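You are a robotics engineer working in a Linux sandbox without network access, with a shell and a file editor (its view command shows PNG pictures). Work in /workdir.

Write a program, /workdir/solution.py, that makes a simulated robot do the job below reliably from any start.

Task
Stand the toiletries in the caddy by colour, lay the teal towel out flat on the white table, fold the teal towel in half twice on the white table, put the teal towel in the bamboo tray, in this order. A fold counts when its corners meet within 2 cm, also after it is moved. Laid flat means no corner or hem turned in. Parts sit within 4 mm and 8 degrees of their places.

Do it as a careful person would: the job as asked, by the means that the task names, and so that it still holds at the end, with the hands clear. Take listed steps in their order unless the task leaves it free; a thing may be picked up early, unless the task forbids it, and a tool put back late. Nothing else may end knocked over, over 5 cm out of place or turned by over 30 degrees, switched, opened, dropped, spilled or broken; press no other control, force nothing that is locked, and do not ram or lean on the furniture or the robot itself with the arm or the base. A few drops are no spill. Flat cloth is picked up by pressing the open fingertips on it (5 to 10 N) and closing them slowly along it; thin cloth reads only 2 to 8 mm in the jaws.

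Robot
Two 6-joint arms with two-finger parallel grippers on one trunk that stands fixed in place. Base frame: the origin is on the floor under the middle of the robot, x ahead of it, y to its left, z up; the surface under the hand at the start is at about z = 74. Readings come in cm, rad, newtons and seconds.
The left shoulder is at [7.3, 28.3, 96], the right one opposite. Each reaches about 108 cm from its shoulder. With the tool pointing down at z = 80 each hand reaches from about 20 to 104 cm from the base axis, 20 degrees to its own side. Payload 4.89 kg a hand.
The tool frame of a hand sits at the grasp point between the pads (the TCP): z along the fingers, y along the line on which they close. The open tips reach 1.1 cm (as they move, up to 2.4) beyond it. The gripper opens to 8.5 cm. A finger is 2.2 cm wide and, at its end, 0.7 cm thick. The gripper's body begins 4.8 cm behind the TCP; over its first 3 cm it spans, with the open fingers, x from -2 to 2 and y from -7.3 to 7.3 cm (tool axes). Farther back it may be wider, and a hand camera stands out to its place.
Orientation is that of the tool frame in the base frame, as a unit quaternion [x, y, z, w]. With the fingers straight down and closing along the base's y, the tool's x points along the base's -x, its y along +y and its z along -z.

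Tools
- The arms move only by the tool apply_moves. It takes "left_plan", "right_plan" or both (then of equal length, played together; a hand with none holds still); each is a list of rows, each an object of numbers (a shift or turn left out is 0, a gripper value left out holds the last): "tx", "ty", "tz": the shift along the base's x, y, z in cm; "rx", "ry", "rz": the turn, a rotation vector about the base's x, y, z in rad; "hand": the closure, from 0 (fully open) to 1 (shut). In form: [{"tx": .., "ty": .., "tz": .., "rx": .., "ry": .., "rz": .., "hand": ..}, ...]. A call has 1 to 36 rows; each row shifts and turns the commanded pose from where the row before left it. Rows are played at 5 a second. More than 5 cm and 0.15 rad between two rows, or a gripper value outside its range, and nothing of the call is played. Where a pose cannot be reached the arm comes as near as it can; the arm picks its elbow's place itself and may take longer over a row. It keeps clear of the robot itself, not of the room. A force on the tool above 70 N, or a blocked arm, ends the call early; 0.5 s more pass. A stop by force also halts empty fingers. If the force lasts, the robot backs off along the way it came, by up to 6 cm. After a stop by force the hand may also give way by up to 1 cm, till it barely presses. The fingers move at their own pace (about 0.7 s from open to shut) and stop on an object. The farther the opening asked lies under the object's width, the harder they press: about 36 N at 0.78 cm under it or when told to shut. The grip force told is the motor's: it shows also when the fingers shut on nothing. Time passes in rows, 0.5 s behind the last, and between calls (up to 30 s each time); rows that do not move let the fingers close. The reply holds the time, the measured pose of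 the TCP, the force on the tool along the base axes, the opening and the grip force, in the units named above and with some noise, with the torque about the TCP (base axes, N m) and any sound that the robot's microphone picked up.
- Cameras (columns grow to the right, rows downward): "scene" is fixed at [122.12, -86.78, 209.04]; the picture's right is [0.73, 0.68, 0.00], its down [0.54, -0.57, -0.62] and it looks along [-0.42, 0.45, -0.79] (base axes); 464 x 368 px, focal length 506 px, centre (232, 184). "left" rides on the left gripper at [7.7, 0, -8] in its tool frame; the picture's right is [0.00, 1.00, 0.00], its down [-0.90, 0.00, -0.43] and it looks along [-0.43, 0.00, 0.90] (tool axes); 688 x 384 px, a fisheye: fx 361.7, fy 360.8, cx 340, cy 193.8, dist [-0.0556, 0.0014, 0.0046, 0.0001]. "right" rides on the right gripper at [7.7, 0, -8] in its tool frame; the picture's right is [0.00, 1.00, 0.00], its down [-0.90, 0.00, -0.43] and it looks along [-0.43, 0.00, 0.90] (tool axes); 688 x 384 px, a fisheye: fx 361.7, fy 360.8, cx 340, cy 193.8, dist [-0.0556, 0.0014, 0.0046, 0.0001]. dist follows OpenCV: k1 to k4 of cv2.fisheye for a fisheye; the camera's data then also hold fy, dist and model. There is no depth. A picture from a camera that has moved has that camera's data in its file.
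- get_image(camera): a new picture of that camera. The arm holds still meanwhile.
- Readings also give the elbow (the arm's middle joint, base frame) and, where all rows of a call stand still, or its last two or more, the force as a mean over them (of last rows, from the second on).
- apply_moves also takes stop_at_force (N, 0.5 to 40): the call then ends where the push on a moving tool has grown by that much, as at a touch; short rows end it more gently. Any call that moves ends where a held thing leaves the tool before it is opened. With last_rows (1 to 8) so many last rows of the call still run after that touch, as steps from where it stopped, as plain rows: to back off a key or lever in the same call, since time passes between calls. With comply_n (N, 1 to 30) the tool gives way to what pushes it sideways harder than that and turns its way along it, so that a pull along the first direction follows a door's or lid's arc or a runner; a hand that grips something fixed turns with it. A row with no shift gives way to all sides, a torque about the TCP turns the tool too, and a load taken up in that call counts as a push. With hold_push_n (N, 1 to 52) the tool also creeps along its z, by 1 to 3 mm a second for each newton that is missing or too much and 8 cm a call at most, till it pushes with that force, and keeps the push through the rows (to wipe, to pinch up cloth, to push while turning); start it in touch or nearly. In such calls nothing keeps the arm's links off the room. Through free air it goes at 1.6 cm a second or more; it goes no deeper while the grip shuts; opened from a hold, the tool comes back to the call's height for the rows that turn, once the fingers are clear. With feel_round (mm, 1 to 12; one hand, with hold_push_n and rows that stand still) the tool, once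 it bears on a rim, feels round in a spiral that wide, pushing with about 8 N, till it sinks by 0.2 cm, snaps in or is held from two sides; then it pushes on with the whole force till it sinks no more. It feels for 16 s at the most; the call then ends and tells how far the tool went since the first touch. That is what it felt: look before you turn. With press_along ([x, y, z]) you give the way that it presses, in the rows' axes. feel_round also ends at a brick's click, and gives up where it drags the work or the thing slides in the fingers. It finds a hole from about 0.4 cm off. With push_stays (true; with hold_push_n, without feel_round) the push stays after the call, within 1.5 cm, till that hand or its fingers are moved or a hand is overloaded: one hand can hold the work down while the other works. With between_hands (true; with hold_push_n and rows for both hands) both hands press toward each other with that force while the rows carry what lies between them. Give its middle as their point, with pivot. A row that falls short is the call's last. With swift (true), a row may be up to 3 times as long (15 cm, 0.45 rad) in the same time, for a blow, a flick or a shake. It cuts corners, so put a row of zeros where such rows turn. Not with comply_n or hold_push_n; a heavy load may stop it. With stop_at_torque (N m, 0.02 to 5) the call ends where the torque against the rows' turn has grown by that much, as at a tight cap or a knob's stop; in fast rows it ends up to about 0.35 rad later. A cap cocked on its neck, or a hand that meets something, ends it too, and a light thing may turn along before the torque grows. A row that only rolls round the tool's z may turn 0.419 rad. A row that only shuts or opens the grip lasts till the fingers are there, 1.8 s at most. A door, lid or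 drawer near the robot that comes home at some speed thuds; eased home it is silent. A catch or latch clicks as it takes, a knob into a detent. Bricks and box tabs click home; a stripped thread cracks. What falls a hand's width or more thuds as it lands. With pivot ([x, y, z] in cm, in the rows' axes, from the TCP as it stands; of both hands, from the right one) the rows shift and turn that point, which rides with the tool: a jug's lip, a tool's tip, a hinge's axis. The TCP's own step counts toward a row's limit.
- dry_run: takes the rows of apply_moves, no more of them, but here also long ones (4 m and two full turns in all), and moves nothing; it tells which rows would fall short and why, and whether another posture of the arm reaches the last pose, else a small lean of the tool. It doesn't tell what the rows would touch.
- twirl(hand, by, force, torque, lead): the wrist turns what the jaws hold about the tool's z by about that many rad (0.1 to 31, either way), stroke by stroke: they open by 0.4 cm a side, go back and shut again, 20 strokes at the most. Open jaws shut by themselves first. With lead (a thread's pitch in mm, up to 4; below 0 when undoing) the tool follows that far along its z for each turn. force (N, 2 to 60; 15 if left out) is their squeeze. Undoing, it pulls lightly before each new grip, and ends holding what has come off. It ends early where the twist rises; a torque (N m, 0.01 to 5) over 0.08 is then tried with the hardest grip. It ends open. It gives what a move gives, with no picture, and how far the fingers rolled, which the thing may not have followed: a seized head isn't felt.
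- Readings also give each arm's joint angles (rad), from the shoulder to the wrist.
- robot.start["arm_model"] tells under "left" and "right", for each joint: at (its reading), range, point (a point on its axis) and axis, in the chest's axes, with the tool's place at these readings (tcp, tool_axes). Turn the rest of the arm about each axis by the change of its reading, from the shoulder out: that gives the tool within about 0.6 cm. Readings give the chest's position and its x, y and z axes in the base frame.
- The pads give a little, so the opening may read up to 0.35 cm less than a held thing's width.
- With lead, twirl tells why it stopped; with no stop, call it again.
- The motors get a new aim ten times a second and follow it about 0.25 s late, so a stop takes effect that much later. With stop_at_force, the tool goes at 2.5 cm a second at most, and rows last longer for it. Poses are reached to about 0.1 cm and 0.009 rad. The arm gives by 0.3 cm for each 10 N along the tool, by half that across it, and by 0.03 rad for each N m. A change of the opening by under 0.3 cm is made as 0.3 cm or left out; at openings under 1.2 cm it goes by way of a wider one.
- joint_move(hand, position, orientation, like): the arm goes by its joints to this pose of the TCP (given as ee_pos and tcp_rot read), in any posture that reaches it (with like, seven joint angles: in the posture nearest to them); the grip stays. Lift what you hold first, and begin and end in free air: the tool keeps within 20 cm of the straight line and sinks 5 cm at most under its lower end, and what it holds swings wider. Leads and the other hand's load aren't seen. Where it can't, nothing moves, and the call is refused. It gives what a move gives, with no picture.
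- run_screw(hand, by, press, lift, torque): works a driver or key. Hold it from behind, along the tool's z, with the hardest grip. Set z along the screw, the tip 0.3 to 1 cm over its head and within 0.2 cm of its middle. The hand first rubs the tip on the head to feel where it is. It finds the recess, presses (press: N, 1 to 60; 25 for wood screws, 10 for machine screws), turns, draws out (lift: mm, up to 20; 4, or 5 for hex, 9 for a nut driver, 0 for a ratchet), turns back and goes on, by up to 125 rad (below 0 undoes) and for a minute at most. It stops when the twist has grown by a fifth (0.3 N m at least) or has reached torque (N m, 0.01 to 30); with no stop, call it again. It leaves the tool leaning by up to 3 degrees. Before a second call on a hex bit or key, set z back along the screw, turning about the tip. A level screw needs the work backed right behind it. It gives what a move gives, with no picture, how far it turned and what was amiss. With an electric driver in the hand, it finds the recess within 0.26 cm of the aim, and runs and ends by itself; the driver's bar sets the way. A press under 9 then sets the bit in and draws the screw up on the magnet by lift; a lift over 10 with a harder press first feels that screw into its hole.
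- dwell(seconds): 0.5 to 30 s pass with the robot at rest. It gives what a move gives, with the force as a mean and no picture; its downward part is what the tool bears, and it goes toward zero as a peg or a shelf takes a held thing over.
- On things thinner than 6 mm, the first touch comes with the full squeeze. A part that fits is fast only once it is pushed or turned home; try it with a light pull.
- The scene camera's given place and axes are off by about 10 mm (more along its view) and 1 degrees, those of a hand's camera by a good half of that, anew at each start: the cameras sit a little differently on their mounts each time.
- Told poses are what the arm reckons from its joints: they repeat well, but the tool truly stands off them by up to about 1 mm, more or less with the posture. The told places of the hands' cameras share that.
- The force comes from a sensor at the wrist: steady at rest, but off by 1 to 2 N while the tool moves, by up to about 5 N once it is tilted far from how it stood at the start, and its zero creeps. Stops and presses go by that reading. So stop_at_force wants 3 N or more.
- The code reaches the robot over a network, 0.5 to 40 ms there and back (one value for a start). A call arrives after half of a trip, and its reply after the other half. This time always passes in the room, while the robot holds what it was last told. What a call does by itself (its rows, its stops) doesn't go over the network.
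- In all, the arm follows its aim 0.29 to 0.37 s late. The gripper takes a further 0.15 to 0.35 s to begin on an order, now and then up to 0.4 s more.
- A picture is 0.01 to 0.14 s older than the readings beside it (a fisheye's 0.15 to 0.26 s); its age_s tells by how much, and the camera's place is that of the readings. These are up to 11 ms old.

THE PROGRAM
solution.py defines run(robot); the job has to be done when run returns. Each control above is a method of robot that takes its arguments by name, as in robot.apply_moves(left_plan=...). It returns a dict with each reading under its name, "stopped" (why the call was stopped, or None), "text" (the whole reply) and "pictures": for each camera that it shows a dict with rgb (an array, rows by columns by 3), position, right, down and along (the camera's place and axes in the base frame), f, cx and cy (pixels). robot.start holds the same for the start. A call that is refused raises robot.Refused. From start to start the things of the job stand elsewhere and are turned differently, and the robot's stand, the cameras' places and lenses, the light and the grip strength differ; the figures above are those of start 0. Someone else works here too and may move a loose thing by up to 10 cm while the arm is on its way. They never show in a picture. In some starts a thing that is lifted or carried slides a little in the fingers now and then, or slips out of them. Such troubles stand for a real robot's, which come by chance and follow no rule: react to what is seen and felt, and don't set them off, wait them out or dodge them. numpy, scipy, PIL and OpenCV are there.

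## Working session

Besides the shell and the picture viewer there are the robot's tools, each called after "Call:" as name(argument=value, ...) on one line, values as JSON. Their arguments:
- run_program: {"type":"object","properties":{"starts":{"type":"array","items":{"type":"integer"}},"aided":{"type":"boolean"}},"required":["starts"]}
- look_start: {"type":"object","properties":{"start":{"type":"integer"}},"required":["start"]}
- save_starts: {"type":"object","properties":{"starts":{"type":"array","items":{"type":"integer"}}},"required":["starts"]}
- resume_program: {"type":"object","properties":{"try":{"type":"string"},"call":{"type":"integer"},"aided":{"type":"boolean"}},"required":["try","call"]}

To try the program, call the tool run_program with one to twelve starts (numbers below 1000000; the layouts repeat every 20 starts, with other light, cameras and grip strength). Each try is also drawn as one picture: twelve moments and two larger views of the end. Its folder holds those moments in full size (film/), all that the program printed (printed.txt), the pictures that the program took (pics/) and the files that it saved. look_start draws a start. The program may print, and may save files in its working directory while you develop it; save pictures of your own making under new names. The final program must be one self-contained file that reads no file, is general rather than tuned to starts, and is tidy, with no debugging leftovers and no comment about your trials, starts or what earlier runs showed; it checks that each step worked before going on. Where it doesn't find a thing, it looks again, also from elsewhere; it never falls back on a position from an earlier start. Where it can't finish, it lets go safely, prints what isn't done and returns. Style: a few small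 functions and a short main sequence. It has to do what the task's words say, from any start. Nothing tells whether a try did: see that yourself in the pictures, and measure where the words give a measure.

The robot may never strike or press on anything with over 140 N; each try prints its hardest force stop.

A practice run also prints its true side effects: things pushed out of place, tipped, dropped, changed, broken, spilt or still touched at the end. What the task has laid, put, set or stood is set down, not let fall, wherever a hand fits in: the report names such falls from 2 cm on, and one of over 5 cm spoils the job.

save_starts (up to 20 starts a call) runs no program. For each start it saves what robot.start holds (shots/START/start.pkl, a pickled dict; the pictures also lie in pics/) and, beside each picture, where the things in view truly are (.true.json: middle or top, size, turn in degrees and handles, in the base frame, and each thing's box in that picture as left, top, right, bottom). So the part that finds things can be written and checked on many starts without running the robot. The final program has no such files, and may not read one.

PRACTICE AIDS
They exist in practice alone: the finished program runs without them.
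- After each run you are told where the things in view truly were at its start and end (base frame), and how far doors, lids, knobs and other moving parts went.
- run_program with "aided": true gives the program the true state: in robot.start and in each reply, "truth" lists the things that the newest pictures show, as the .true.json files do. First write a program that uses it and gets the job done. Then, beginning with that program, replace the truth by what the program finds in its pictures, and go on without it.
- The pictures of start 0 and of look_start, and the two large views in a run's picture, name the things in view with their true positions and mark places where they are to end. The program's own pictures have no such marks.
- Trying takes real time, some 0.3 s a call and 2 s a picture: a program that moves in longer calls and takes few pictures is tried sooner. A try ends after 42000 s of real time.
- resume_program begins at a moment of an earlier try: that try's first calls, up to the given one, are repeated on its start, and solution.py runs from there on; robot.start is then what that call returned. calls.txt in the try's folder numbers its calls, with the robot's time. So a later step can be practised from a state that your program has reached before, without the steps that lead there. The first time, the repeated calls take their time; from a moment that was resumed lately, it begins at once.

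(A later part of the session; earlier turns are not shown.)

```bash
cd /workdir; for d in runs/044_start*; do echo "$d slips $(grep -c 'left the tool' $d/log.txt) lies $(grep -c ' lies ' $d/log.txt) away $(grep -c ' away ' $d/log.txt) high $(grep -c ' high' $d/log.txt) trouble $(grep -c TROUBLE $d/log.txt) looks $(grep ' look ' $d/log.txt | awk '{printf "%s:%s ", $3,$4}')"; done; grep -h -A1 'left the tool' runs/044_start*/log.txt | cut -c1-220
```

```text
runs/044_start1 slips 1 lies 0 away 0 high 0 trouble 0 looks 2.6:[137] 2.6:[86] 2.6:[51] 2.6:[34] 5.0:[42] 2.6:[53] 
runs/044_start12 slips 1 lies 0 away 28 high 0 trouble 0 looks 2.6:[161] 2.6:[150] 2.6:[70] 2.6:[35] 5.0:[41] 2.6:[76] 2.6:[87] 2.6:[53] 
runs/044_start18 slips 0 lies 0 away 14 high 0 trouble 0 looks 2.6:[60] 2.6:[60] 2.6:[87] 2.6:[112] 2.6:[70] 2.6:[46] 
runs/044_start29 slips 1 lies 0 away 4 high 0 trouble 0 looks 2.6:[71] 2.6:[72] 2.6:[52] 2.6:[46] 2.6:[30] 5.0:[33] 9.0:[38] 
runs/044_start60 slips 0 lies 0 away 1 high 0 trouble 0 looks 2.6:[168] 2.6:[82] 2.6:[78] 2.6:[31] 5.0:[35] 9.0:[40] 2.6:[64] 
runs/044_start72 slips 1 lies 0 away 1 high 0 trouble 0 looks 2.6:[166] 2.6:[51] 2.6:[61] 2.6:[61] 2.6:[35] 5.0:[43] 
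runs/044_start73 slips 0 lies 0 away 28 high 0 trouble 1 looks 2.6:[158] 2.6:[166] 2.6:[76] 2.6:[69] 2.6:[49] 2.6:[59] 2.6:[50] 
runs/044_start75 slips 0 lies 0 away 1 high 0 trouble 0 looks 2.6:[168] 2.6:[87] 2.6:[104] 2.6:[89] 2.6:[60] 
runs/044_start8 slips 3 lies 1 away 0 high 0 trouble 0 looks 2.6:[168] 2.6:[49] 2.6:[113] 2.6:[88] 2.6:[51] 
runs/044_start87 slips 0 lies 0 away 4 high 0 trouble 0 looks 2.6:[152] 2.6:[91] 2.6:[92] 2.6:[77] 2.6:[37] 5.0:[45] 
runs/044_start88 slips 1 lies 0 away 0 high 0 trouble 0 looks 2.6:[143] 2.6:[51] 2.6:[96] 2.6:[95] 2.6:[48] 
runs/044_start9 slips 0 lies 0 away 0 high 0 trouble 0 looks 2.6:[99] 2.6:[77] 2.6:[54] 2.6:[48] 2.6:[32] 5.0:[42] 
74/110 !! stopped stopped in row 31 (left hand): the held thing left the tool; the commanded pose is now the measured one
74/110    carried [ 1  1  1  1  1  6 12 12 12  6  6  3  1  1  1  6  6  6  6  6  6  6] 3.76 [41.31 12.38 84.45  1.16 -0.   -0.  ]
--
184/247 !! stopped stopped in row 27 (left hand): the held thing left the tool; the commanded pose is now the measured one
184/247    carried [1 1 1 1 1 1 1 1 1 1 1 3 3 3 3 3 1 1 6 6 6 6 6 6] 1.99 [45.58 41.21 84.41 -0.27  0.2  -0.  ]
--
157/247 !! stopped stopped in row 5 (left hand): the held thing left the tool; the commanded pose is now the measured one
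157/247    carried [6 6 6 6 6 1 1 1 1 1 1 1 6 6 6 6 6 6] 2.84 [62.7  26.84 84.43 -1.07 -0.01  0.  ]
--
188/291 !! stopped stopped in row 22 (left hand): the held thing left the tool; the commanded pose is now the measured one
188/291    carried [6 6 6 6 6 1 1 1 1 1 1 1 6 6 6 6 6 6 6] 2.65 [50.28 54.29 84.    1.3  -0.2  -0.  ]
--
221/220 !! stopped stopped in row 13 (left hand): the held thing left the tool; the commanded pose is now the measured one
221/220    carried [1 1 1 1 1 1 1 1 1 1 6 6 6 6 6 6] 2.04 [43.22 44.35 82.58  0.67 -0.    0.  ]
--
247/254 !! stopped stopped in row 16 (left hand): the held thing left the tool; the commanded pose is now the measured one
247/254    carried [ 1  1  1  1  1  1  1  1  1  1  1  1  1  1  3 11 11 11  6  6  6  6  6] 2.37 [48.08 40.08 80.62 -0.   -0.    0.  ]
--
330/386 !! stopped stopped in row 13 (left hand): the held thing left the tool; the commanded pose is now the measured one
330/386    carried [1 1 1 1 1 1 6 6 6 6 6 6] 2.44 [40.14 40.73 84.38 -1.31 -0.01  0.01]
--
256/280 !! stopped stopped in row 21 (left hand): the held thing left the tool; the commanded pose is now the measured one
256/280    carried [1 1 1 1 1 1 1 1 1 1 1 1 1 1 1 1 1 6 6 6 6 6 6] 2.08 [43.32 40.75 83.22  0.79 -0.    0.  ]
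```

```bash
cd /workdir && for s in 12 18 73; do echo == $s; grep -v -e " load " -e " cal " -e " both " -e " over " runs/044_start$s/log.txt | awk '/ away /{c++; if(c%14>3||c%14==0) next} / down /{d++; if (c%14>3) next} {print}' | cut -c1-170; done
```

```text
== 12
58/75 pink [-0.08  0.06  0.  ] gap 1.6 [70.92 18.66 78.2  -1.47  0.    0.  ] [40.97 34.97 79.   -0.06  0.    0.  ] 2.2
64/86    grip 2.2 2.2
66/93    carried [1 1 1 1 1 1 1 1 1 1 1 1 1 1 1 1 1 1 1 6 6 6 6 6 6 6] 2.2 [40.83 34.91 84.33 -0.06  0.   -0.  ]
69/95    look 2.6 [161]
69/95    caddy 161 [0.04 0.08 0.36]
71/99    down 1.27 (array([-0.1 ,  1.79,  3.6 ]), 0, 1.0)
75/102       away [ 0.93 -0.37] [-0.99  0.4 ]
77/105    down 1.26 (array([0.1 , 1.81, 3.6 ]), 0, 1.0)
81/109       away [ 0.16 -0.99] [-0.12  0.77]
83/111    down 1.27 (array([0.01, 1.7 , 3.6 ]), 1, 1.0)
87/115       away [ 0.85 -0.52] [-0.58  0.35]
89/118    down 1.29 (array([0.21, 1.62, 3.6 ]), 1, 2.0)
156/192    carried [13 13 13 13 13 13 13 13 13 13 13 13 13 13 13 13 13 13 13 13 13 13 13 13 13] 2.2 [70.92 18.65 91.04 -1.48  0.    0.  ]
176/231 yellow [0.01 0.04 0.  ] gap 1.6 [73.51 46.34 78.2  -0.26  0.2   0.  ] [41.32 39.99 79.   -0.26  0.2   0.  ] 2.8
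182/241    grip 2.75 2.8
184/247 !! stopped stopped in row 27 (left hand): the held thing left the tool; the commanded pose is now the measured one
184/247    carried [1 1 1 1 1 1 1 1 1 1 1 3 3 3 3 3 1 1 6 6 6 6 6 6] 1.99 [45.58 41.21 84.41 -0.27  0.2  -0.  ]
202/269 purple [0.04 0.02 0.  ] gap 1.6 [43.24 24.32 78.2   0.    0.    0.  ] [41.64 44.98 79.    0.    0.    0.  ] 3.0
208/280    grip 2.96 3.0
210/285    carried [1 1 1 6 6 6 6 6 6 6 6 6 6 6 6] 2.96 [41.65 45.03 84.43 -0.01  0.    0.  ]
213/287    look 2.6 [150]
213/287    caddy 150 [0.05 0.07 0.3 ]
215/295    down -2.39 (array([-0.11,  0.09,  0.8 ]), 0, '')
222/303    caddy 155 [0.02 0.06 0.34]
222/303    seated [ 1.   1.   1.   1.   1.   1.   1.   1.   1.  -1.  -1.  -1.  -1.  -0.9  0.1  0.9  1.   1. ] [0.11 0.05 0.  ] 0.26 (array([-0.1 , -0.01,  0.8 ]), 0, '')
230/312 orange [0.03 0.01 0.  ] gap 1.6 [69.23 25.21 78.2   0.    0.    0.  ] [41.94 49.94 79.    1.05  0.    0.  ] 3.2
236/323    grip 3.12 3.2
239/334    carried [ 1  1  1  1  1  1  1  1  1  1  1  1  1  6 13 13 13  6  6  1  1  1  1  1  6  6  6  6  6  6  6] 3.12 [41.91 49.91 84.42  1.04 -0.    0.01]
242/336    look 2.6 [70]
242/336    caddy 70 [0.01 0.07 0.3 ]
245/346    down -2.77 (array([-0.01, -0.05,  0.8 ]), 0, '')
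252/355    caddy 126 [0.02 0.04 0.35]
252/355    seated [ 1.   1.   1.   1.   1.   1.   1.   1.   1.   1.   1.   0.5 -0.2 -0.8 -0.8 -0.3  0.9  1. ] [0.08 0.04 0.  ] 0.29 (array([-0.01, -0.05,  0.8 ]), 0, '')
260/364 teal [0.04 0.03 0.  ] gap 1.6 [56.94 37.83 78.2   0.   -0.2   0.  ] [42.25 54.92 79.    1.31 -0.2   0.  ] 3.6
266/375    grip 3.48 3.6
268/381    carried [6 6 6 6 6 1 1 1 1 1 1 1 6 6 6 6 6 6 6] 3.48 [42.23 54.91 84.35  1.3  -0.2   0.01]
271/383    look 2.6 [35]
274/386    look 5.0 [41]
274/386    caddy 41 [0.03 0.07 0.27]
277/399    down -2.79 (array([-0.02,  0.  ,  0.8 ]), 0, '')
284/408    caddy 100 [0.02 0.07 0.2 ]
284/408    seated [ 1.   0.8 -0.9 -1.  -1.  -1.  -1.  -1.  -1.  -0.9  0.1  1.   0.9 -1.  -1.  -1.  -1.  -1. ] [ 0.14 -0.03  0.  ] 0.3 (array([-0.02,  0.  ,  0.8 ]), 0, ''
292/419 pink [-0.09 -0.03  0.  ] gap 1.6 [70.91 17.17 78.2  -1.47  0.    0.  ] [40.96 34.99 79.   -0.07  0.    0.  ] 2.2
298/431    grip 4.81 4.8
306/446    grip 2.2 2.2
308/453    carried [1 1 1 1 1 1 1 1 1 1 1 1 1 1 1 1 1 1 6 6 6 6 6 6 6] 2.24 [40.92 35.01 84.39 -0.08 -0.    0.  ]
311/455    look 2.6 [76]
311/455    caddy 76 [0.06 0.08 0.24]
313/458    down 1.32 (array([-0.2 ,  0.38,  3.6 ]), 4, 179.0)
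317/462       away [-0.99 -0.15] [0.26 0.04]
319/465    down 1.32 (array([-0.4 ,  0.37,  3.6 ]), 4, 0.0)
323/468       away [-0.92 -0.4 ] [0.96 0.42]
325/471    down 1.31 (array([-0.59,  0.26,  3.6 ]), 4, 0.0)
329/475       away [ 0.96 -0.29] [-0.86  0.26]
331/477    down 1.33 (array([-0.5 ,  0.26,  3.6 ]), 4, 179.0)
398/551    carried [13 13 13 13 13 13 13 13 13 13 13 13 13 13 13 13 13 13 13 13 13 13 13 13 13] 2.2 [70.86 17.15 91.04 -1.47  0.01 -0.02]
422/596 yellow [-0.02  0.11  0.  ] gap 1.6 [49.18 42.21 78.2   0.    0.    0.  ] [41.33 39.99 79.    1.05  0.    0.  ] 2.8
428/609    grip 2.79 2.8
430/614    carried [1 1 1 1 1 1 1 1 1 1 6 6 6 6 6 6] 2.79 [41.36 39.94 84.34  1.05 -0.    0.  ]
433/615    look 2.6 [87]
433/615    caddy 87 [0.03 0.07 0.41]
436/626    down -2.79 (array([-0.1 ,  0.14,  0.8 ]), 0, '')
443/635    caddy 90 [0.04 0.01 0.32]
443/635    seated [-0.6  0.1  0.8  1.   1.   1.   1.   1.   1.  -1.  -1.  -1.  -1.  -1.  -1.  -1.  -0.1  0.7] [0.31 0.07 0.  ] 0.25 (array([-0.1 ,  0.14,  0.8 ]), 0, '')
451/646 pink [-0.07  0.02  0.  ] gap 1.6 [70.63 17.02 78.2   0.11  0.    0.  ] [41.   34.93 79.    1.51  0.    0.  ] 4.8
457/657    grip 2.2 2.2
465/674    grip 4.81 4.8
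467/680    carried [1 1 1 1 1 1 1 1 1 1 1 1 1 1 1 1 1 1 6 6 6 6 6 6 6] 4.81 [40.88 34.84 84.38  1.51 -0.    0.  ]
470/682    look 2.6 [53]
470/682    caddy 53 [0.02 0.04 0.3 ]
472/690    down -2.2 (array([-0.08,  0.09,  0.8 ]), 0, 0.0)
479/700    caddy 68 [0.04 0.06 0.31]
479/700    seated [1. 1. 1. 1. 1. 1. 1. 1. 1. 1. 1. 1. 1. 1. 1. 1. 1. 1.] [-0.11  0.08  0.  ] -0.31 (array([-0.08,  0.09,  0.8 ]), 0, 0.0)
482/704 wall 764
== 18
58/76 pink [-0.1   0.07  0.  ] gap 1.6 [74.7  24.57 78.2  -0.56  0.2   0.  ] [45.42 47.32 79.   -1.59  0.2   0.  ] 4.8
64/88    grip 2.2 2.2
72/104    grip 4.81 4.8
75/113    carried [1 1 1 1 1 1 1 1 1 1 1 1 1 1 1 1 1 1 1 1 1 1 1 1 1 1 1 1 1 1 6 6 6 6 6 6 6] 4.81 [45.35 47.3  84.44 -1.59  0.2   0.  ]
78/115    look 2.6 [60]
78/115    caddy 60 [-0.06 -0.01 -0.02]
81/124    down -2.83 (array([0.  , 0.07, 0.8 ]), 0, 0.0)
89/140    caddy 162 [-0.07 -0.03  0.05]
89/140    seated [1. 1. 1. 1. 1. 1. 1. 1. 1. 1. 1. 1. 1. 1. 1. 1. 1. 1.] [-0.   -0.02  0.  ] -0.4 (array([0.  , 0.07, 0.8 ]), 0, 0.0)
97/151 yellow [-0.05  0.01  0.  ] gap 1.6 [41.25 17.11 78.2  -1.31  0.    0.  ] [45.31 42.27 79.   -1.31  0.    0.  ] 2.8
103/161    grip 2.75 2.8
105/169    carried [1 1 1 1 1 1 1 1 1 1 1 1 1 1 1 1 1 1 1 1 1 1 1 1 1 6 6 6 6 6 6] 2.75 [45.38 42.22 84.39 -1.31  0.   -0.  ]
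108/171    look 2.6 [60]
108/171    caddy 60 [-0.06  0.02 -0.04]
111/180    down -2.83 (array([-0.  ,  0.09,  0.8 ]), 0, '')
118/194    caddy 138 [-0.04 -0.04 -0.1 ]
118/194    seated [-0.6  0.6  1.   1.   1.   1.   1.   1.   1.   0.5 -0.7 -1.  -1.  -1.  -1.  -0.7  0.6  1. ] [-0.14 -0.    0.  ] 0.35 (array([-0.  ,  0.09,  0.8 ]), 0, '
126/205 purple [-0.01  0.07  0.  ] gap 1.6 [68.69  8.47 78.2   0.    0.    0.  ] [45.26 37.26 79.    1.05  0.    0.  ] 3.0
132/216    grip 2.99 3.0
134/224    carried [1 1 1 1 1 1 1 1 1 1 1 1 1 1 1 1 1 1 1 1 1 1 1 1 1 1 1 6 6 6 6 6 6] 2.93 [45.37 37.3  84.38  1.05  0.   -0.  ]
137/226    look 2.6 [87]
137/226    caddy 87 [-0.09 -0.01  0.03]
139/229    down 1.33 (array([-1.11,  0.68,  3.6 ]), 0, '')
143/233       away [-0.72 -0.69] [1.13 1.09]
145/235    down 1.34 (array([-1.21,  0.48,  3.6 ]), 1, '')
149/239       away [ 0.76 -0.65] [-1.03  0.88]
151/241    down 1.34 (array([-1.11,  0.48,  3.5 ]), 2, '')
155/245       away [-0.49 -0.87] [0.9  1.61]
157/247    down 1.37 (array([-1.11,  0.48,  3.6 ]), 0, '')
224/317    carried [13 13 13 13 13 13 13 13 13 13 13 13 13 13 13 13 13 13 13 13 13 13 13 13 13 13] 2.93 [68.61  8.49 90.97 -0.01 -0.01  0.  ]
244/350 orange [0.02 0.04 0.  ] gap 1.6 [62.32 27.24 78.2   0.    0.    0.  ] [45.13 32.29 79.    0.    0.    0.  ] 3.2
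250/361    grip 3.04 3.2
252/365    carried [1 1 1 1 1 1 1 6 6 6 6 6 6] 3.04 [45.14 32.23 84.4  -0.01 -0.    0.01]
255/367    look 2.6 [112]
255/367    caddy 112 [-0.07  0.    0.05]
258/377    down -2.87 (array([-0.  ,  0.01,  0.8 ]), 0, '')
265/389    caddy 98 [-0.04  0.01 -0.09]
265/389    seated [-0.9  0.1  0.9  1.   1.   1.   1.   1.   1.   1.   1.   0.5 -0.8 -1.  -1.  -1.  -0.8  0.9] [-0.11  0.04  0.  ] 0.27 (array([-0.  ,  0.01,  0.8 ]), 0, '
273/399 teal [0.   0.02 0.  ] gap 1.6 [63.8  43.82 78.2  -1.05  0.2   0.  ] [45.07 27.31 79.   -1.05  0.2   0.  ] 3.6
279/408    grip 3.48 3.6
281/415    carried [6 6 6 6 6 1 1 1 1 1 1 1 1 1 6 6 6 6 6 6 6] 3.48 [45.1  27.32 84.34 -1.06  0.19  0.  ]
284/417    look 2.6 [70]
284/417    caddy 70 [-0.04 -0.    0.02]
287/427    down -2.92 (array([-0.1 , -0.08,  0.8 ]), 0, '')
294/439    caddy 88 [-0.06 -0.01  0.  ]
294/439    seated [1. 1. 1. 1. 1. 1. 1. 1. 1. 1. 1. 1. 1. 1. 1. 1. 1. 1.] [-0.06  0.02  0.  ] 0.24 (array([-0.1 , -0.08,  0.8 ]), 0, '')
302/449 purple [0.02 0.06 0.  ] gap 1.6 [67.32  8.56 78.2  -1.31  0.    0.  ] [45.24 37.29 79.   -1.31  0.    0.  ] 3.0
308/459    grip 2.99 3.0
310/466    carried [1 1 1 1 1 1 1 1 1 1 1 1 1 1 1 1 1 1 1 1 1 1 1 6 6 6 6 6 6] 2.99 [45.23 37.31 84.34 -1.32 -0.    0.01]
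313/468    look 2.6 [46]
313/468    caddy 46 [-0.06 -0.01  0.05]
316/478    down -2.81 (array([0. , 0. , 0.8]), 0, '')
323/491    caddy 68 [-0.06 -0.03 -0.08]
323/491    seated [1. 1. 1. 1. 1. 1. 1. 1. 1. 1. 1. 1. 1. 1. 1. 1. 1. 1.] [ 0.08 -0.03  0.  ] 0.31 (array([-0.1, -0. ,  0.8]), 0, '')
326/498 wall 544
== 73
58/80 pink [-0.2   0.04  0.  ] gap 1.56 [62.7  14.24 78.2   1.46  0.    0.  ] [37.54 29.98 79.    0.    0.    0.  ] 2.2
64/91    grip 4.8 4.8
72/108    grip 2.2 2.2
74/113    carried [1 1 1 1 1 1 1 1 1 1 1 1 1 1 6 6 6 6 6 6 6] 2.2 [37.53 29.91 84.44  0.01 -0.    0.  ]
77/115    look 2.6 [158]
77/115    caddy 158 [-0.06  0.08  0.2 ]
79/121    down -0.06 (array([0.1, 0.2, 3.6]), 0, 0.0)
83/124       away [ 0.82 -0.58] [-1.01  0.71]
85/127    down -0.03 (array([0.2, 0. , 3.6]), 0, 0.0)
89/131       away [-0.6  0.8] [ 0.16 -0.21]
91/133    down -0.04 (array([0.1, 0.1, 3.6]), 0, 0.0)
95/137       away [-0.34 -0.94] [0.35 0.98]
97/140    down -0.06 (array([0.2, 0.1, 3.6]), 1, 1.0)
164/215    carried [13 13 13 13 13 13 13 13 13 13 13 13 13 13 13 13 13 13 13 13 13] 2.2 [62.73 14.29 91.01  1.47 -0.   -0.01]
184/253 yellow [0.02 0.06 0.  ] gap 1.6 [28.52 25.16 78.2   0.    0.    0.  ] [37.52 24.98 79.    0.    0.    0.  ] 2.8
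190/265    grip 2.79 2.8
192/268    carried [1 6 6 6 6 6 6] 2.79 [37.53 24.97 84.37  0.   -0.   -0.  ]
195/270    look 2.6 [166]
195/270    caddy 166 [-0.03  0.07  0.21]
198/280    down -2.8 (array([0.1, 0.1, 0.8]), 0, '')
205/292    caddy 159 [-0.01  0.04  0.32]
205/292    seated [1. 1. 1. 1. 1. 1. 1. 1. 1. 1. 1. 1. 1. 1. 1. 1. 1. 1.] [-0.24  0.02  0.  ] 0.37 (array([0.1, 0.1, 0.8]), 0, '')
213/305 purple [-0.01  0.06  0.  ] gap 1.6 [54.19 13.86 78.2  -1.05  0.    0.  ] [37.59 19.94 79.   -1.05  0.    0.  ] 3.0
219/316    grip 3.01 3.0
221/320    carried [1 1 1 1 1 1 1 6 6 6 6 6 6] 3.01 [37.57 19.91 84.42 -1.04  0.   -0.  ]
224/322    look 2.6 [76]
224/322    caddy 76 [-0.04  0.09  0.34]
227/332    down -2.84 (array([0. , 0. , 0.8]), 0, '')
234/342    caddy 143 [0.01 0.05 0.36]
234/342    seated [1. 1. 1. 1. 1. 1. 1. 1. 1. 1. 1. 1. 1. 1. 1. 1. 1. 1.] [-0.07 -0.06  0.  ] 0.35 (array([0. , 0. , 0.8]), 0, '')
242/356 orange [-0.01  0.02  0.  ] gap 1.6 [54.19 38.22 78.2  -1.05  0.2   0.  ] [37.64 14.95 79.   -1.05  0.2   0.  ] 3.2
248/366    grip 3.07 3.2
250/372    carried [1 1 1 1 1 1 1 1 1 1 1 1 1 1 1 1 1 6 6 6 6 6 6 6] 3.07 [37.69 14.97 84.32 -1.05  0.19 -0.  ]
253/374    look 2.6 [69]
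253/374    caddy 69 [-0.06  0.08  0.35]
256/384    down -2.82 (array([ 0.1, -0. ,  0.8]), 0, '')
263/396    caddy 118 [-0.02  0.04  0.32]
263/396    seated [-0.1  0.8  1.   1.   1.   1.   1.   1.   1.   1.   1.   0.6 -0.8 -1.  -1.  -1.  -0.7  0.8] [-0.16  0.01  0.  ] 0.34 (array([ 0.1, -0. ,  0.8]), 0, '')
271/408 teal [0.07 0.07 0.  ] gap 1.6 [70.87 22.27 78.2  -1.31  0.    0.  ] [37.63  9.94 79.   -1.31  0.    0.  ] 3.6
277/419    grip 3.47 3.6
280/428    carried [6 6 6 6 6 1 1 1 1 1 1 1 1 1 1 1 1 1 1 1 1 6 6 6 6 6 6 6] 3.47 [37.67  9.93 84.43 -1.31 -0.01 -0.  ]
283/430    look 2.6 [49]
283/430    caddy 49 [-0.    0.05  0.29]
286/440    down -2.79 (array([ 0. , -0. ,  0.8]), 0, '')
293/450    caddy 96 [-0.02  0.07  0.31]
293/450    seated [1. 1. 1. 1. 1. 1. 1. 1. 1. 1. 1. 1. 1. 1. 1. 1. 1. 1.] [-0.18 -0.05  0.  ] 0.35 (array([ 0. , -0. ,  0.8]), 0, '')
301/465 pink [-0.15  0.06  0.  ] gap 1.6 [62.65 14.36 78.2  -0.1   0.    0.  ] [37.53 29.97 79.   -1.57  0.    0.  ] 4.8
307/479    grip 2.2 2.2
315/495    grip 4.8 4.8
317/501    carried [1 1 1 1 1 1 1 1 1 1 1 1 1 1 1 1 6 6 6 6 6 6 6] 4.8 [37.46 29.93 84.37 -1.57 -0.   -0.01]
320/503    look 2.6 [59]
320/503    caddy 59 [0.01 0.09 0.3 ]
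322/506    down 1.35 (array([-1.9,  0. ,  3.6]), 2, 4.0)
326/510       away [-0.36  0.93] [ 0.21 -0.53]
328/513    down 1.37 (array([-1.9,  0. ,  3.6]), 2, 4.0)
332/516       away [0.94 0.35] [-2.15 -0.81]
334/519    down 1.35 (array([-1.8,  0.2,  3.6]), 2, 3.0)
338/523       away [0.94 0.33] [-0.75 -0.26]
340/526    down 1.37 (array([-1.8,  0.3,  3.6]), 3, 3.0)
407/600    carried [13 13 13 13 13 13 13 13 13 13 13 13 13 13 13 13 13 13 13 13 13 13] 4.8 [62.74 14.39 90.96 -0.11  0.    0.  ]
427/639 pink [-0.21  0.03  0.  ] gap 1.6 [64.09 14.23 78.2  -0.09  0.    0.  ] [37.55 29.99 79.   -1.57  0.    0.  ] 4.8
433/654    grip 2.2 2.2
441/670    grip 4.8 4.8
443/676    carried [1 1 1 1 1 1 1 1 1 1 1 1 1 1 1 1 1 6 6 6 6 6 6 6] 4.8 [37.56 30.   84.31 -1.56  0.    0.  ]
446/678    look 2.6 [50]
446/678    caddy 50 [0.   0.08 0.27]
449/685    down -0.56 (array([0. , 0.1, 0.8]), 0, 0.0)
495/741 TROUBLE the pink toiletry is not to be seen
499/746    caddy 72 [0.01 0.04 0.29]
499/746    seated [1. 1. 1. 1. 1. 1. 1. 1. 1. 1. 1. 1. 1. 1. 1. 1. 1. 1.] [0.06 0.   0.  ] -0.82 (array([0. , 0.1, 0.8]), 0, 0.0)
503/749    caddy 70 [0.03 0.04 0.23]
503/749    seated [1. 1. 1. 1. 1. 1. 1. 1. 1. 1. 1. 1. 1. 1. 1. 1. 1. 1.] [0.04 0.01 0.  ] -0.81 (array([0. , 0.1, 0.8]), 0, 0.0)
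506/755 wall 791
```

```bash
cd /workdir && sed -n '/^79\//,/^164\//p' runs/044_start73/log.txt | cut -c1-120; echo; grep -e " down " -e " away " runs/042_start81/log.txt | head -32 | cut -c1-100; grep -h -A9 " pink \[" runs/04[1-4]*/log.txt | grep -m200 " down " | cut -d' ' -f5- | cut -c1-70 | awk '{printf "%s | ", $0} NR%3==0{print ""}'
```

```text
79/121    down -0.06 (array([0.1, 0.2, 3.6]), 0, 0.0)
83/124       load [0.2 0.4 3.9] [-0.06  0.12 -0.01]
83/124       away [ 0.82 -0.58] [-1.01  0.71]
85/127    down -0.03 (array([0.2, 0. , 3.6]), 0, 0.0)
89/131       load [-0.2 -0.1  4.2] [ 0.01 -0.03  0.03]
89/131       away [-0.6  0.8] [ 0.16 -0.21]
91/133    down -0.04 (array([0.1, 0.1, 3.6]), 0, 0.0)
95/137       load [-0.1 -0.9  3.7] [-0.03  0.18  0.05]
95/137       away [-0.34 -0.94] [0.35 0.98]
97/140    down -0.06 (array([0.2, 0.1, 3.6]), 1, 1.0)
101/144       load [-1.3 -0.5  4.4] [0.01 0.17 0.04]
101/144       away [-0.7  -0.72] [0.4  0.41]
103/146    down -0.03 (array([ 0. , -0.1,  3.6]), 1, 1.0)
107/150       load [-1.  -1.2  4.1] [-0.06  0.03 -0.02]
107/150       away [-0.73  0.68] [ 0.18 -0.17]
109/153    down -0.06 (array([-0.1, -0.1,  3.5]), 1, 1.0)
113/157       load [-0.5 -0.3  3.5] [-0.01 -0.01  0.01]
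113/157       away [-0.3   0.95] [ 0.07 -0.24]
115/160    down -0.1 (array([-0.1,  0. ,  3.5]), 2, 1.0)
119/163       load [-0.5  0.1  3.7] [ 0.01 -0.03  0.02]
119/163       away [-0.02  1.  ] [ 0.01 -0.34]
121/166    down -0.04 (array([-0.2,  0.2,  3.6]), 0, 0.0)
125/170       load [-0.1 -0.5  4.2] [-0.06 -0.08  0.01]
125/170       away [0.58 0.82] [-0.31 -0.43]
127/173    down -0.03 (array([-0.1,  0.4,  3.6]), 0, 0.0)
131/176       load [0.6 0.2 4.4] [-0.02  0.07  0.03]
131/176       away [ 0.6 -0.8] [-0.38  0.51]
133/179    down -0.07 (array([0.1, 0.5, 3.5]), 2, 0.0)
137/183       load [-0.5 -0.1  4.5] [ 0.01 -0.03  0.03]
137/183       away [-0.4   0.92] [ 0.13 -0.3 ]
139/185    down -0.06 (array([-0.1,  0.4,  3.6]), 0, 0.0)
143/189       load [-0.2  0.2  4.2] [0.12 0.19 0.  ]
143/189       away [-0.8 -0.6] [1.17 0.88]
145/192    down -0.01 (array([-0.2,  0.4,  3.6]), 1, 0.0)
149/196       load [-2.   0.2  5.4] [0.1  0.22 0.02]
149/196       away [-0.9  -0.43] [0.76 0.36]
151/198    down 0.0 (array([-0.3,  0.3,  3.6]), 1, 0.0)
155/202       load [-0.2  0.2  5. ] [0.07 0.23 0.02]
155/202       away [-0.51 -0.86] [0.54 0.92]
157/205    down -0.02 (array([-0.5,  0.1,  3.6]), 1, 0.0)
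161/209       load [0.1 0.3 3.7] [-0.03  0.15  0.  ]
161/209       away [ 0.56 -0.83] [-0.6  0.9]
164/215    carried [13 13 13 13 13 13 13 13 13 13 13 13 13 13 13 13 13 13 13 13 13] 2.2 [62.73 14.29 91.01  1.47 -0.   -

92/130    down -0.05 (array([ 0.  , -0.13,  3.6 ]), 0, 0.0)
96/134       away [-0.77  0.64] [ 0.36 -0.3 ]
98/136    down -0.02 (array([-0.1 ,  0.07,  3.6 ]), 0, 0.0)
102/140       away [ 0.88 -0.48] [-0.47  0.26]
104/142    down -0.08 (array([ 0.  , -0.03,  3.5 ]), 1, 179.0)
108/146       away [-0.62  0.78] [ 0.56 -0.7 ]
110/148    down -0.05 (array([-0.1 ,  0.07,  3.6 ]), 0, 0.0)
114/152       away [-0.61  0.79] [ 0.36 -0.47]
116/155    down -0.06 (array([-0.2 ,  0.27,  3.6 ]), 0, 0.0)
120/158       away [0.66 0.75] [-0.6  -0.68]
122/161    down -0.06 (array([-0.1 ,  0.37,  3.6 ]), 1, 179.0)
126/165       away [0.85 0.52] [-0.9  -0.55]
128/167    down -0.04 (array([0.09, 0.38, 3.6 ]), 0, 0.0)
132/171       away [-0.75 -0.66] [0.64 0.56]
134/174    down -0.02 (array([-0.1 ,  0.27,  3.6 ]), 1, 0.0)
138/177       away [-0.97 -0.22] [0.88 0.2 ]
140/180    down -0.02 (array([-0.2 ,  0.27,  3.6 ]), 1, 0.0)
144/184       away [-0.67 -0.74] [0.91 1.  ]
146/186    down -0.03 (array([-0.4 ,  0.07,  3.6 ]), 1, 179.0)
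150/190       away [ 0.11 -0.99] [-0.06  0.5 ]
152/193    down -0.06 (array([-0.3 , -0.03,  3.6 ]), 1, 179.0)
156/196       away [-0.27 -0.96] [0.18 0.64]
158/199    down -0.03 (array([-0.49, -0.23,  3.6 ]), 2, 179.0)
162/203       away [1.  0.1] [-0.71 -0.07]
164/206    down -0.07 (array([-0.3 , -0.03,  3.6 ]), 0, 1.0)
168/209       away [-0.38 -0.93] [0.12 0.28]
170/212    down -0.08 (array([-0.3 , -0.13,  3.6 ]), 0, 2.0)
174/216       away [-0.98  0.2 ] [ 1.12 -0.23]
206/269    down -2.78 (array([-0.  ,  0.09,  0.8 ]), 0, '')
239/316    down -2.82 (array([0.1, 0.1, 0.8]), 0, '')
272/365    down -2.78 (array([ 0.1 , -0.09,  0.8 ]), 0, '')
305/414    down -2.79 (array([-0.  , -0.07,  0.8 ]), 0, '')
down -2.37 (array([-0.06, -0.14,  0.8 ]), 0, 0.0) | down -2.81 (array([-0.08,  0.01,  0.8 ]), 0, 0.0) | down -2.78 (array([0.05, 0.05, 0.8 ]), 0, 179.0) | 
down -2.86 (array([0.02, 0.19, 0.8 ]), 0, 0.0) | down -2.82 (array([ 0.  , -0.13,  0.8 ]), 0, 179.0) | down -2.73 (array([-0.  ,  0.05,  0.8 ]), 0, 0.0) | 
down -0.03 (array([-0.04,  0.09,  3.6 ]), 0, 0.0) | down -2.76 (array([ 0.  , -0.03,  0.8 ]), 0, 0.0) | down 0.06 (array([-0.08,  0.09,  3.6 ]), 1, 1.0) | 
down 0.08 (array([0.01, 0.2 , 3.6 ]), 1, 1.0) | down -2.83 (array([0.1, 0. , 0.8]), 0, 0.0) | down 0.0 (array([-0.02,  0.09,  3.6 ]), 0, 0.0) | 
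down -2.82 (array([-0.01, -0.19,  0.8 ]), 0, 0.0) | down -0.48 (array([ 0.  , -0.13,  0.8 ]), 0, 178.0) | down -2.75 (array([ 0.02, -0.08,  0.8 ]), 0, 0.0) | 
down -2.77 (array([0.  , 0.07, 0.8 ]), 0, 0.0) | down -2.86 (array([0.1 , 0.07, 0.8 ]), 0, 0.0) | down -2.76 (array([0.02, 0.08, 0.8 ]), 1, 0.0) | 
down -0.05 (array([ 0.  , -0.13,  3.6 ]), 0, 0.0) | down -2.91 (array([ 0.1 , -0.02,  0.8 ]), 0, 0.0) | down 0.03 (array([-0.03, -0.19,  3.6 ]), 0, 0.0) | 
down -2.78 (array([-0.05, -0.04,  0.8 ]), 1, 0.0) | down -2.8 (array([0.02, 0.  , 0.8 ]), 0, 0.0) | down -2.86 (array([-0.03, -0.16,  0.8 ]), 0, 179.0) | 
down -2.71 (array([-0.12,  0.01,  0.8 ]), 0, 0.0) | down -2.46 (array([ 0.  , -0.13,  0.8 ]), 0, 179.0) | down -2.86 (array([-0.  ,  0.05,  0.8 ]), 0, 0.0) | 
down -2.78 (array([-0.13, -0.01,  0.8 ]), 0, '') | down -2.84 (array([0.04, 0.04, 0.8 ]), 0, 1.0) | down -2.7 (array([ 0.  , -0.01,  0.8 ]), 0, '') | 
down -2.8 (array([-0.09,  0.04,  0.8 ]), 0, '') | down -2.58 (array([0. , 0. , 0.8]), 0, '') | down -2.79 (array([-0.08,  0.09,  0.8 ]), 0, 0.0) | 
down -2.8 (array([0.1, 0.1, 0.8]), 0, 179.0) | down -2.74 (array([ 0.06, -0.06,  0.8 ]), 0, 179.0) | down -2.78 (array([0.1, 0.1, 0.8]), 0, '') | 
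down -0.06 (array([ 0.1 , -0.02,  3.6 ]), 1, 179.0) | down -2.86 (array([-0.03, -0.1 ,  0.8 ]), 0, '') | down 0.03 (array([-0.1 , -0.01,  3.6 ]), 0, 179.0) | 
down -2.76 (array([0.  , 0.07, 0.8 ]), 0, 179.0) | down -2.82 (array([0.  , 0.05, 0.8 ]), 0, '') | down 0.08 (array([-0.1 ,  0.11,  3.6 ]), 1, 179.0) | 
down -2.78 (array([0.  , 0.07, 0.8 ]), 0, 179.0) | down 1.27 (array([-0.1 ,  1.79,  3.6 ]), 0, 1.0) | down 1.26 (array([0.1 , 1.81, 3.6 ]), 0, 1.0) | 
down 1.32 (array([-0.2 ,  0.38,  3.6 ]), 4, 179.0) | down -2.2 (array([-0.08,  0.09,  0.8 ]), 0, 0.0) | down -2.83 (array([0.  , 0.07, 0.8 ]), 0, 0.0) | 
down -0.03 (array([-0.08,  0.08,  3.6 ]), 1, 0.0) | down -2.83 (array([0.02, 0.08, 0.8 ]), 1, 0.0) | down -0.08 (array([0.02, 0.1 , 3.6 ]), 0, 0.0) | 
down -2.82 (array([-0.08,  0.09,  0.8 ]), 0, 0.0) | down -0.06 (array([0.1, 0.2, 3.6]), 0, 0.0) | down 1.35 (array([-1.9,  0. ,  3.6]), 2, 4.0) | 
down -0.56 (array([0. , 0.1, 0.8]), 0, 0.0) | down -2.36 (array([-0.04, -0.09,  0.8 ]), 0, 179.0) | down -2.81 (array([ 0.  , -0.03,  0.8 ]), 0, 0.0) | 
down 1.36 (array([-0.15, -0.18,  3.6 ]), 1, 1.0) | down -2.81 (array([ 0.  , -0.03,  0.8 ]), 1, 0.0) | down -2.84 (array([ 0.07, -0.08,  0.8 ]), 0, 0.0) | 
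```

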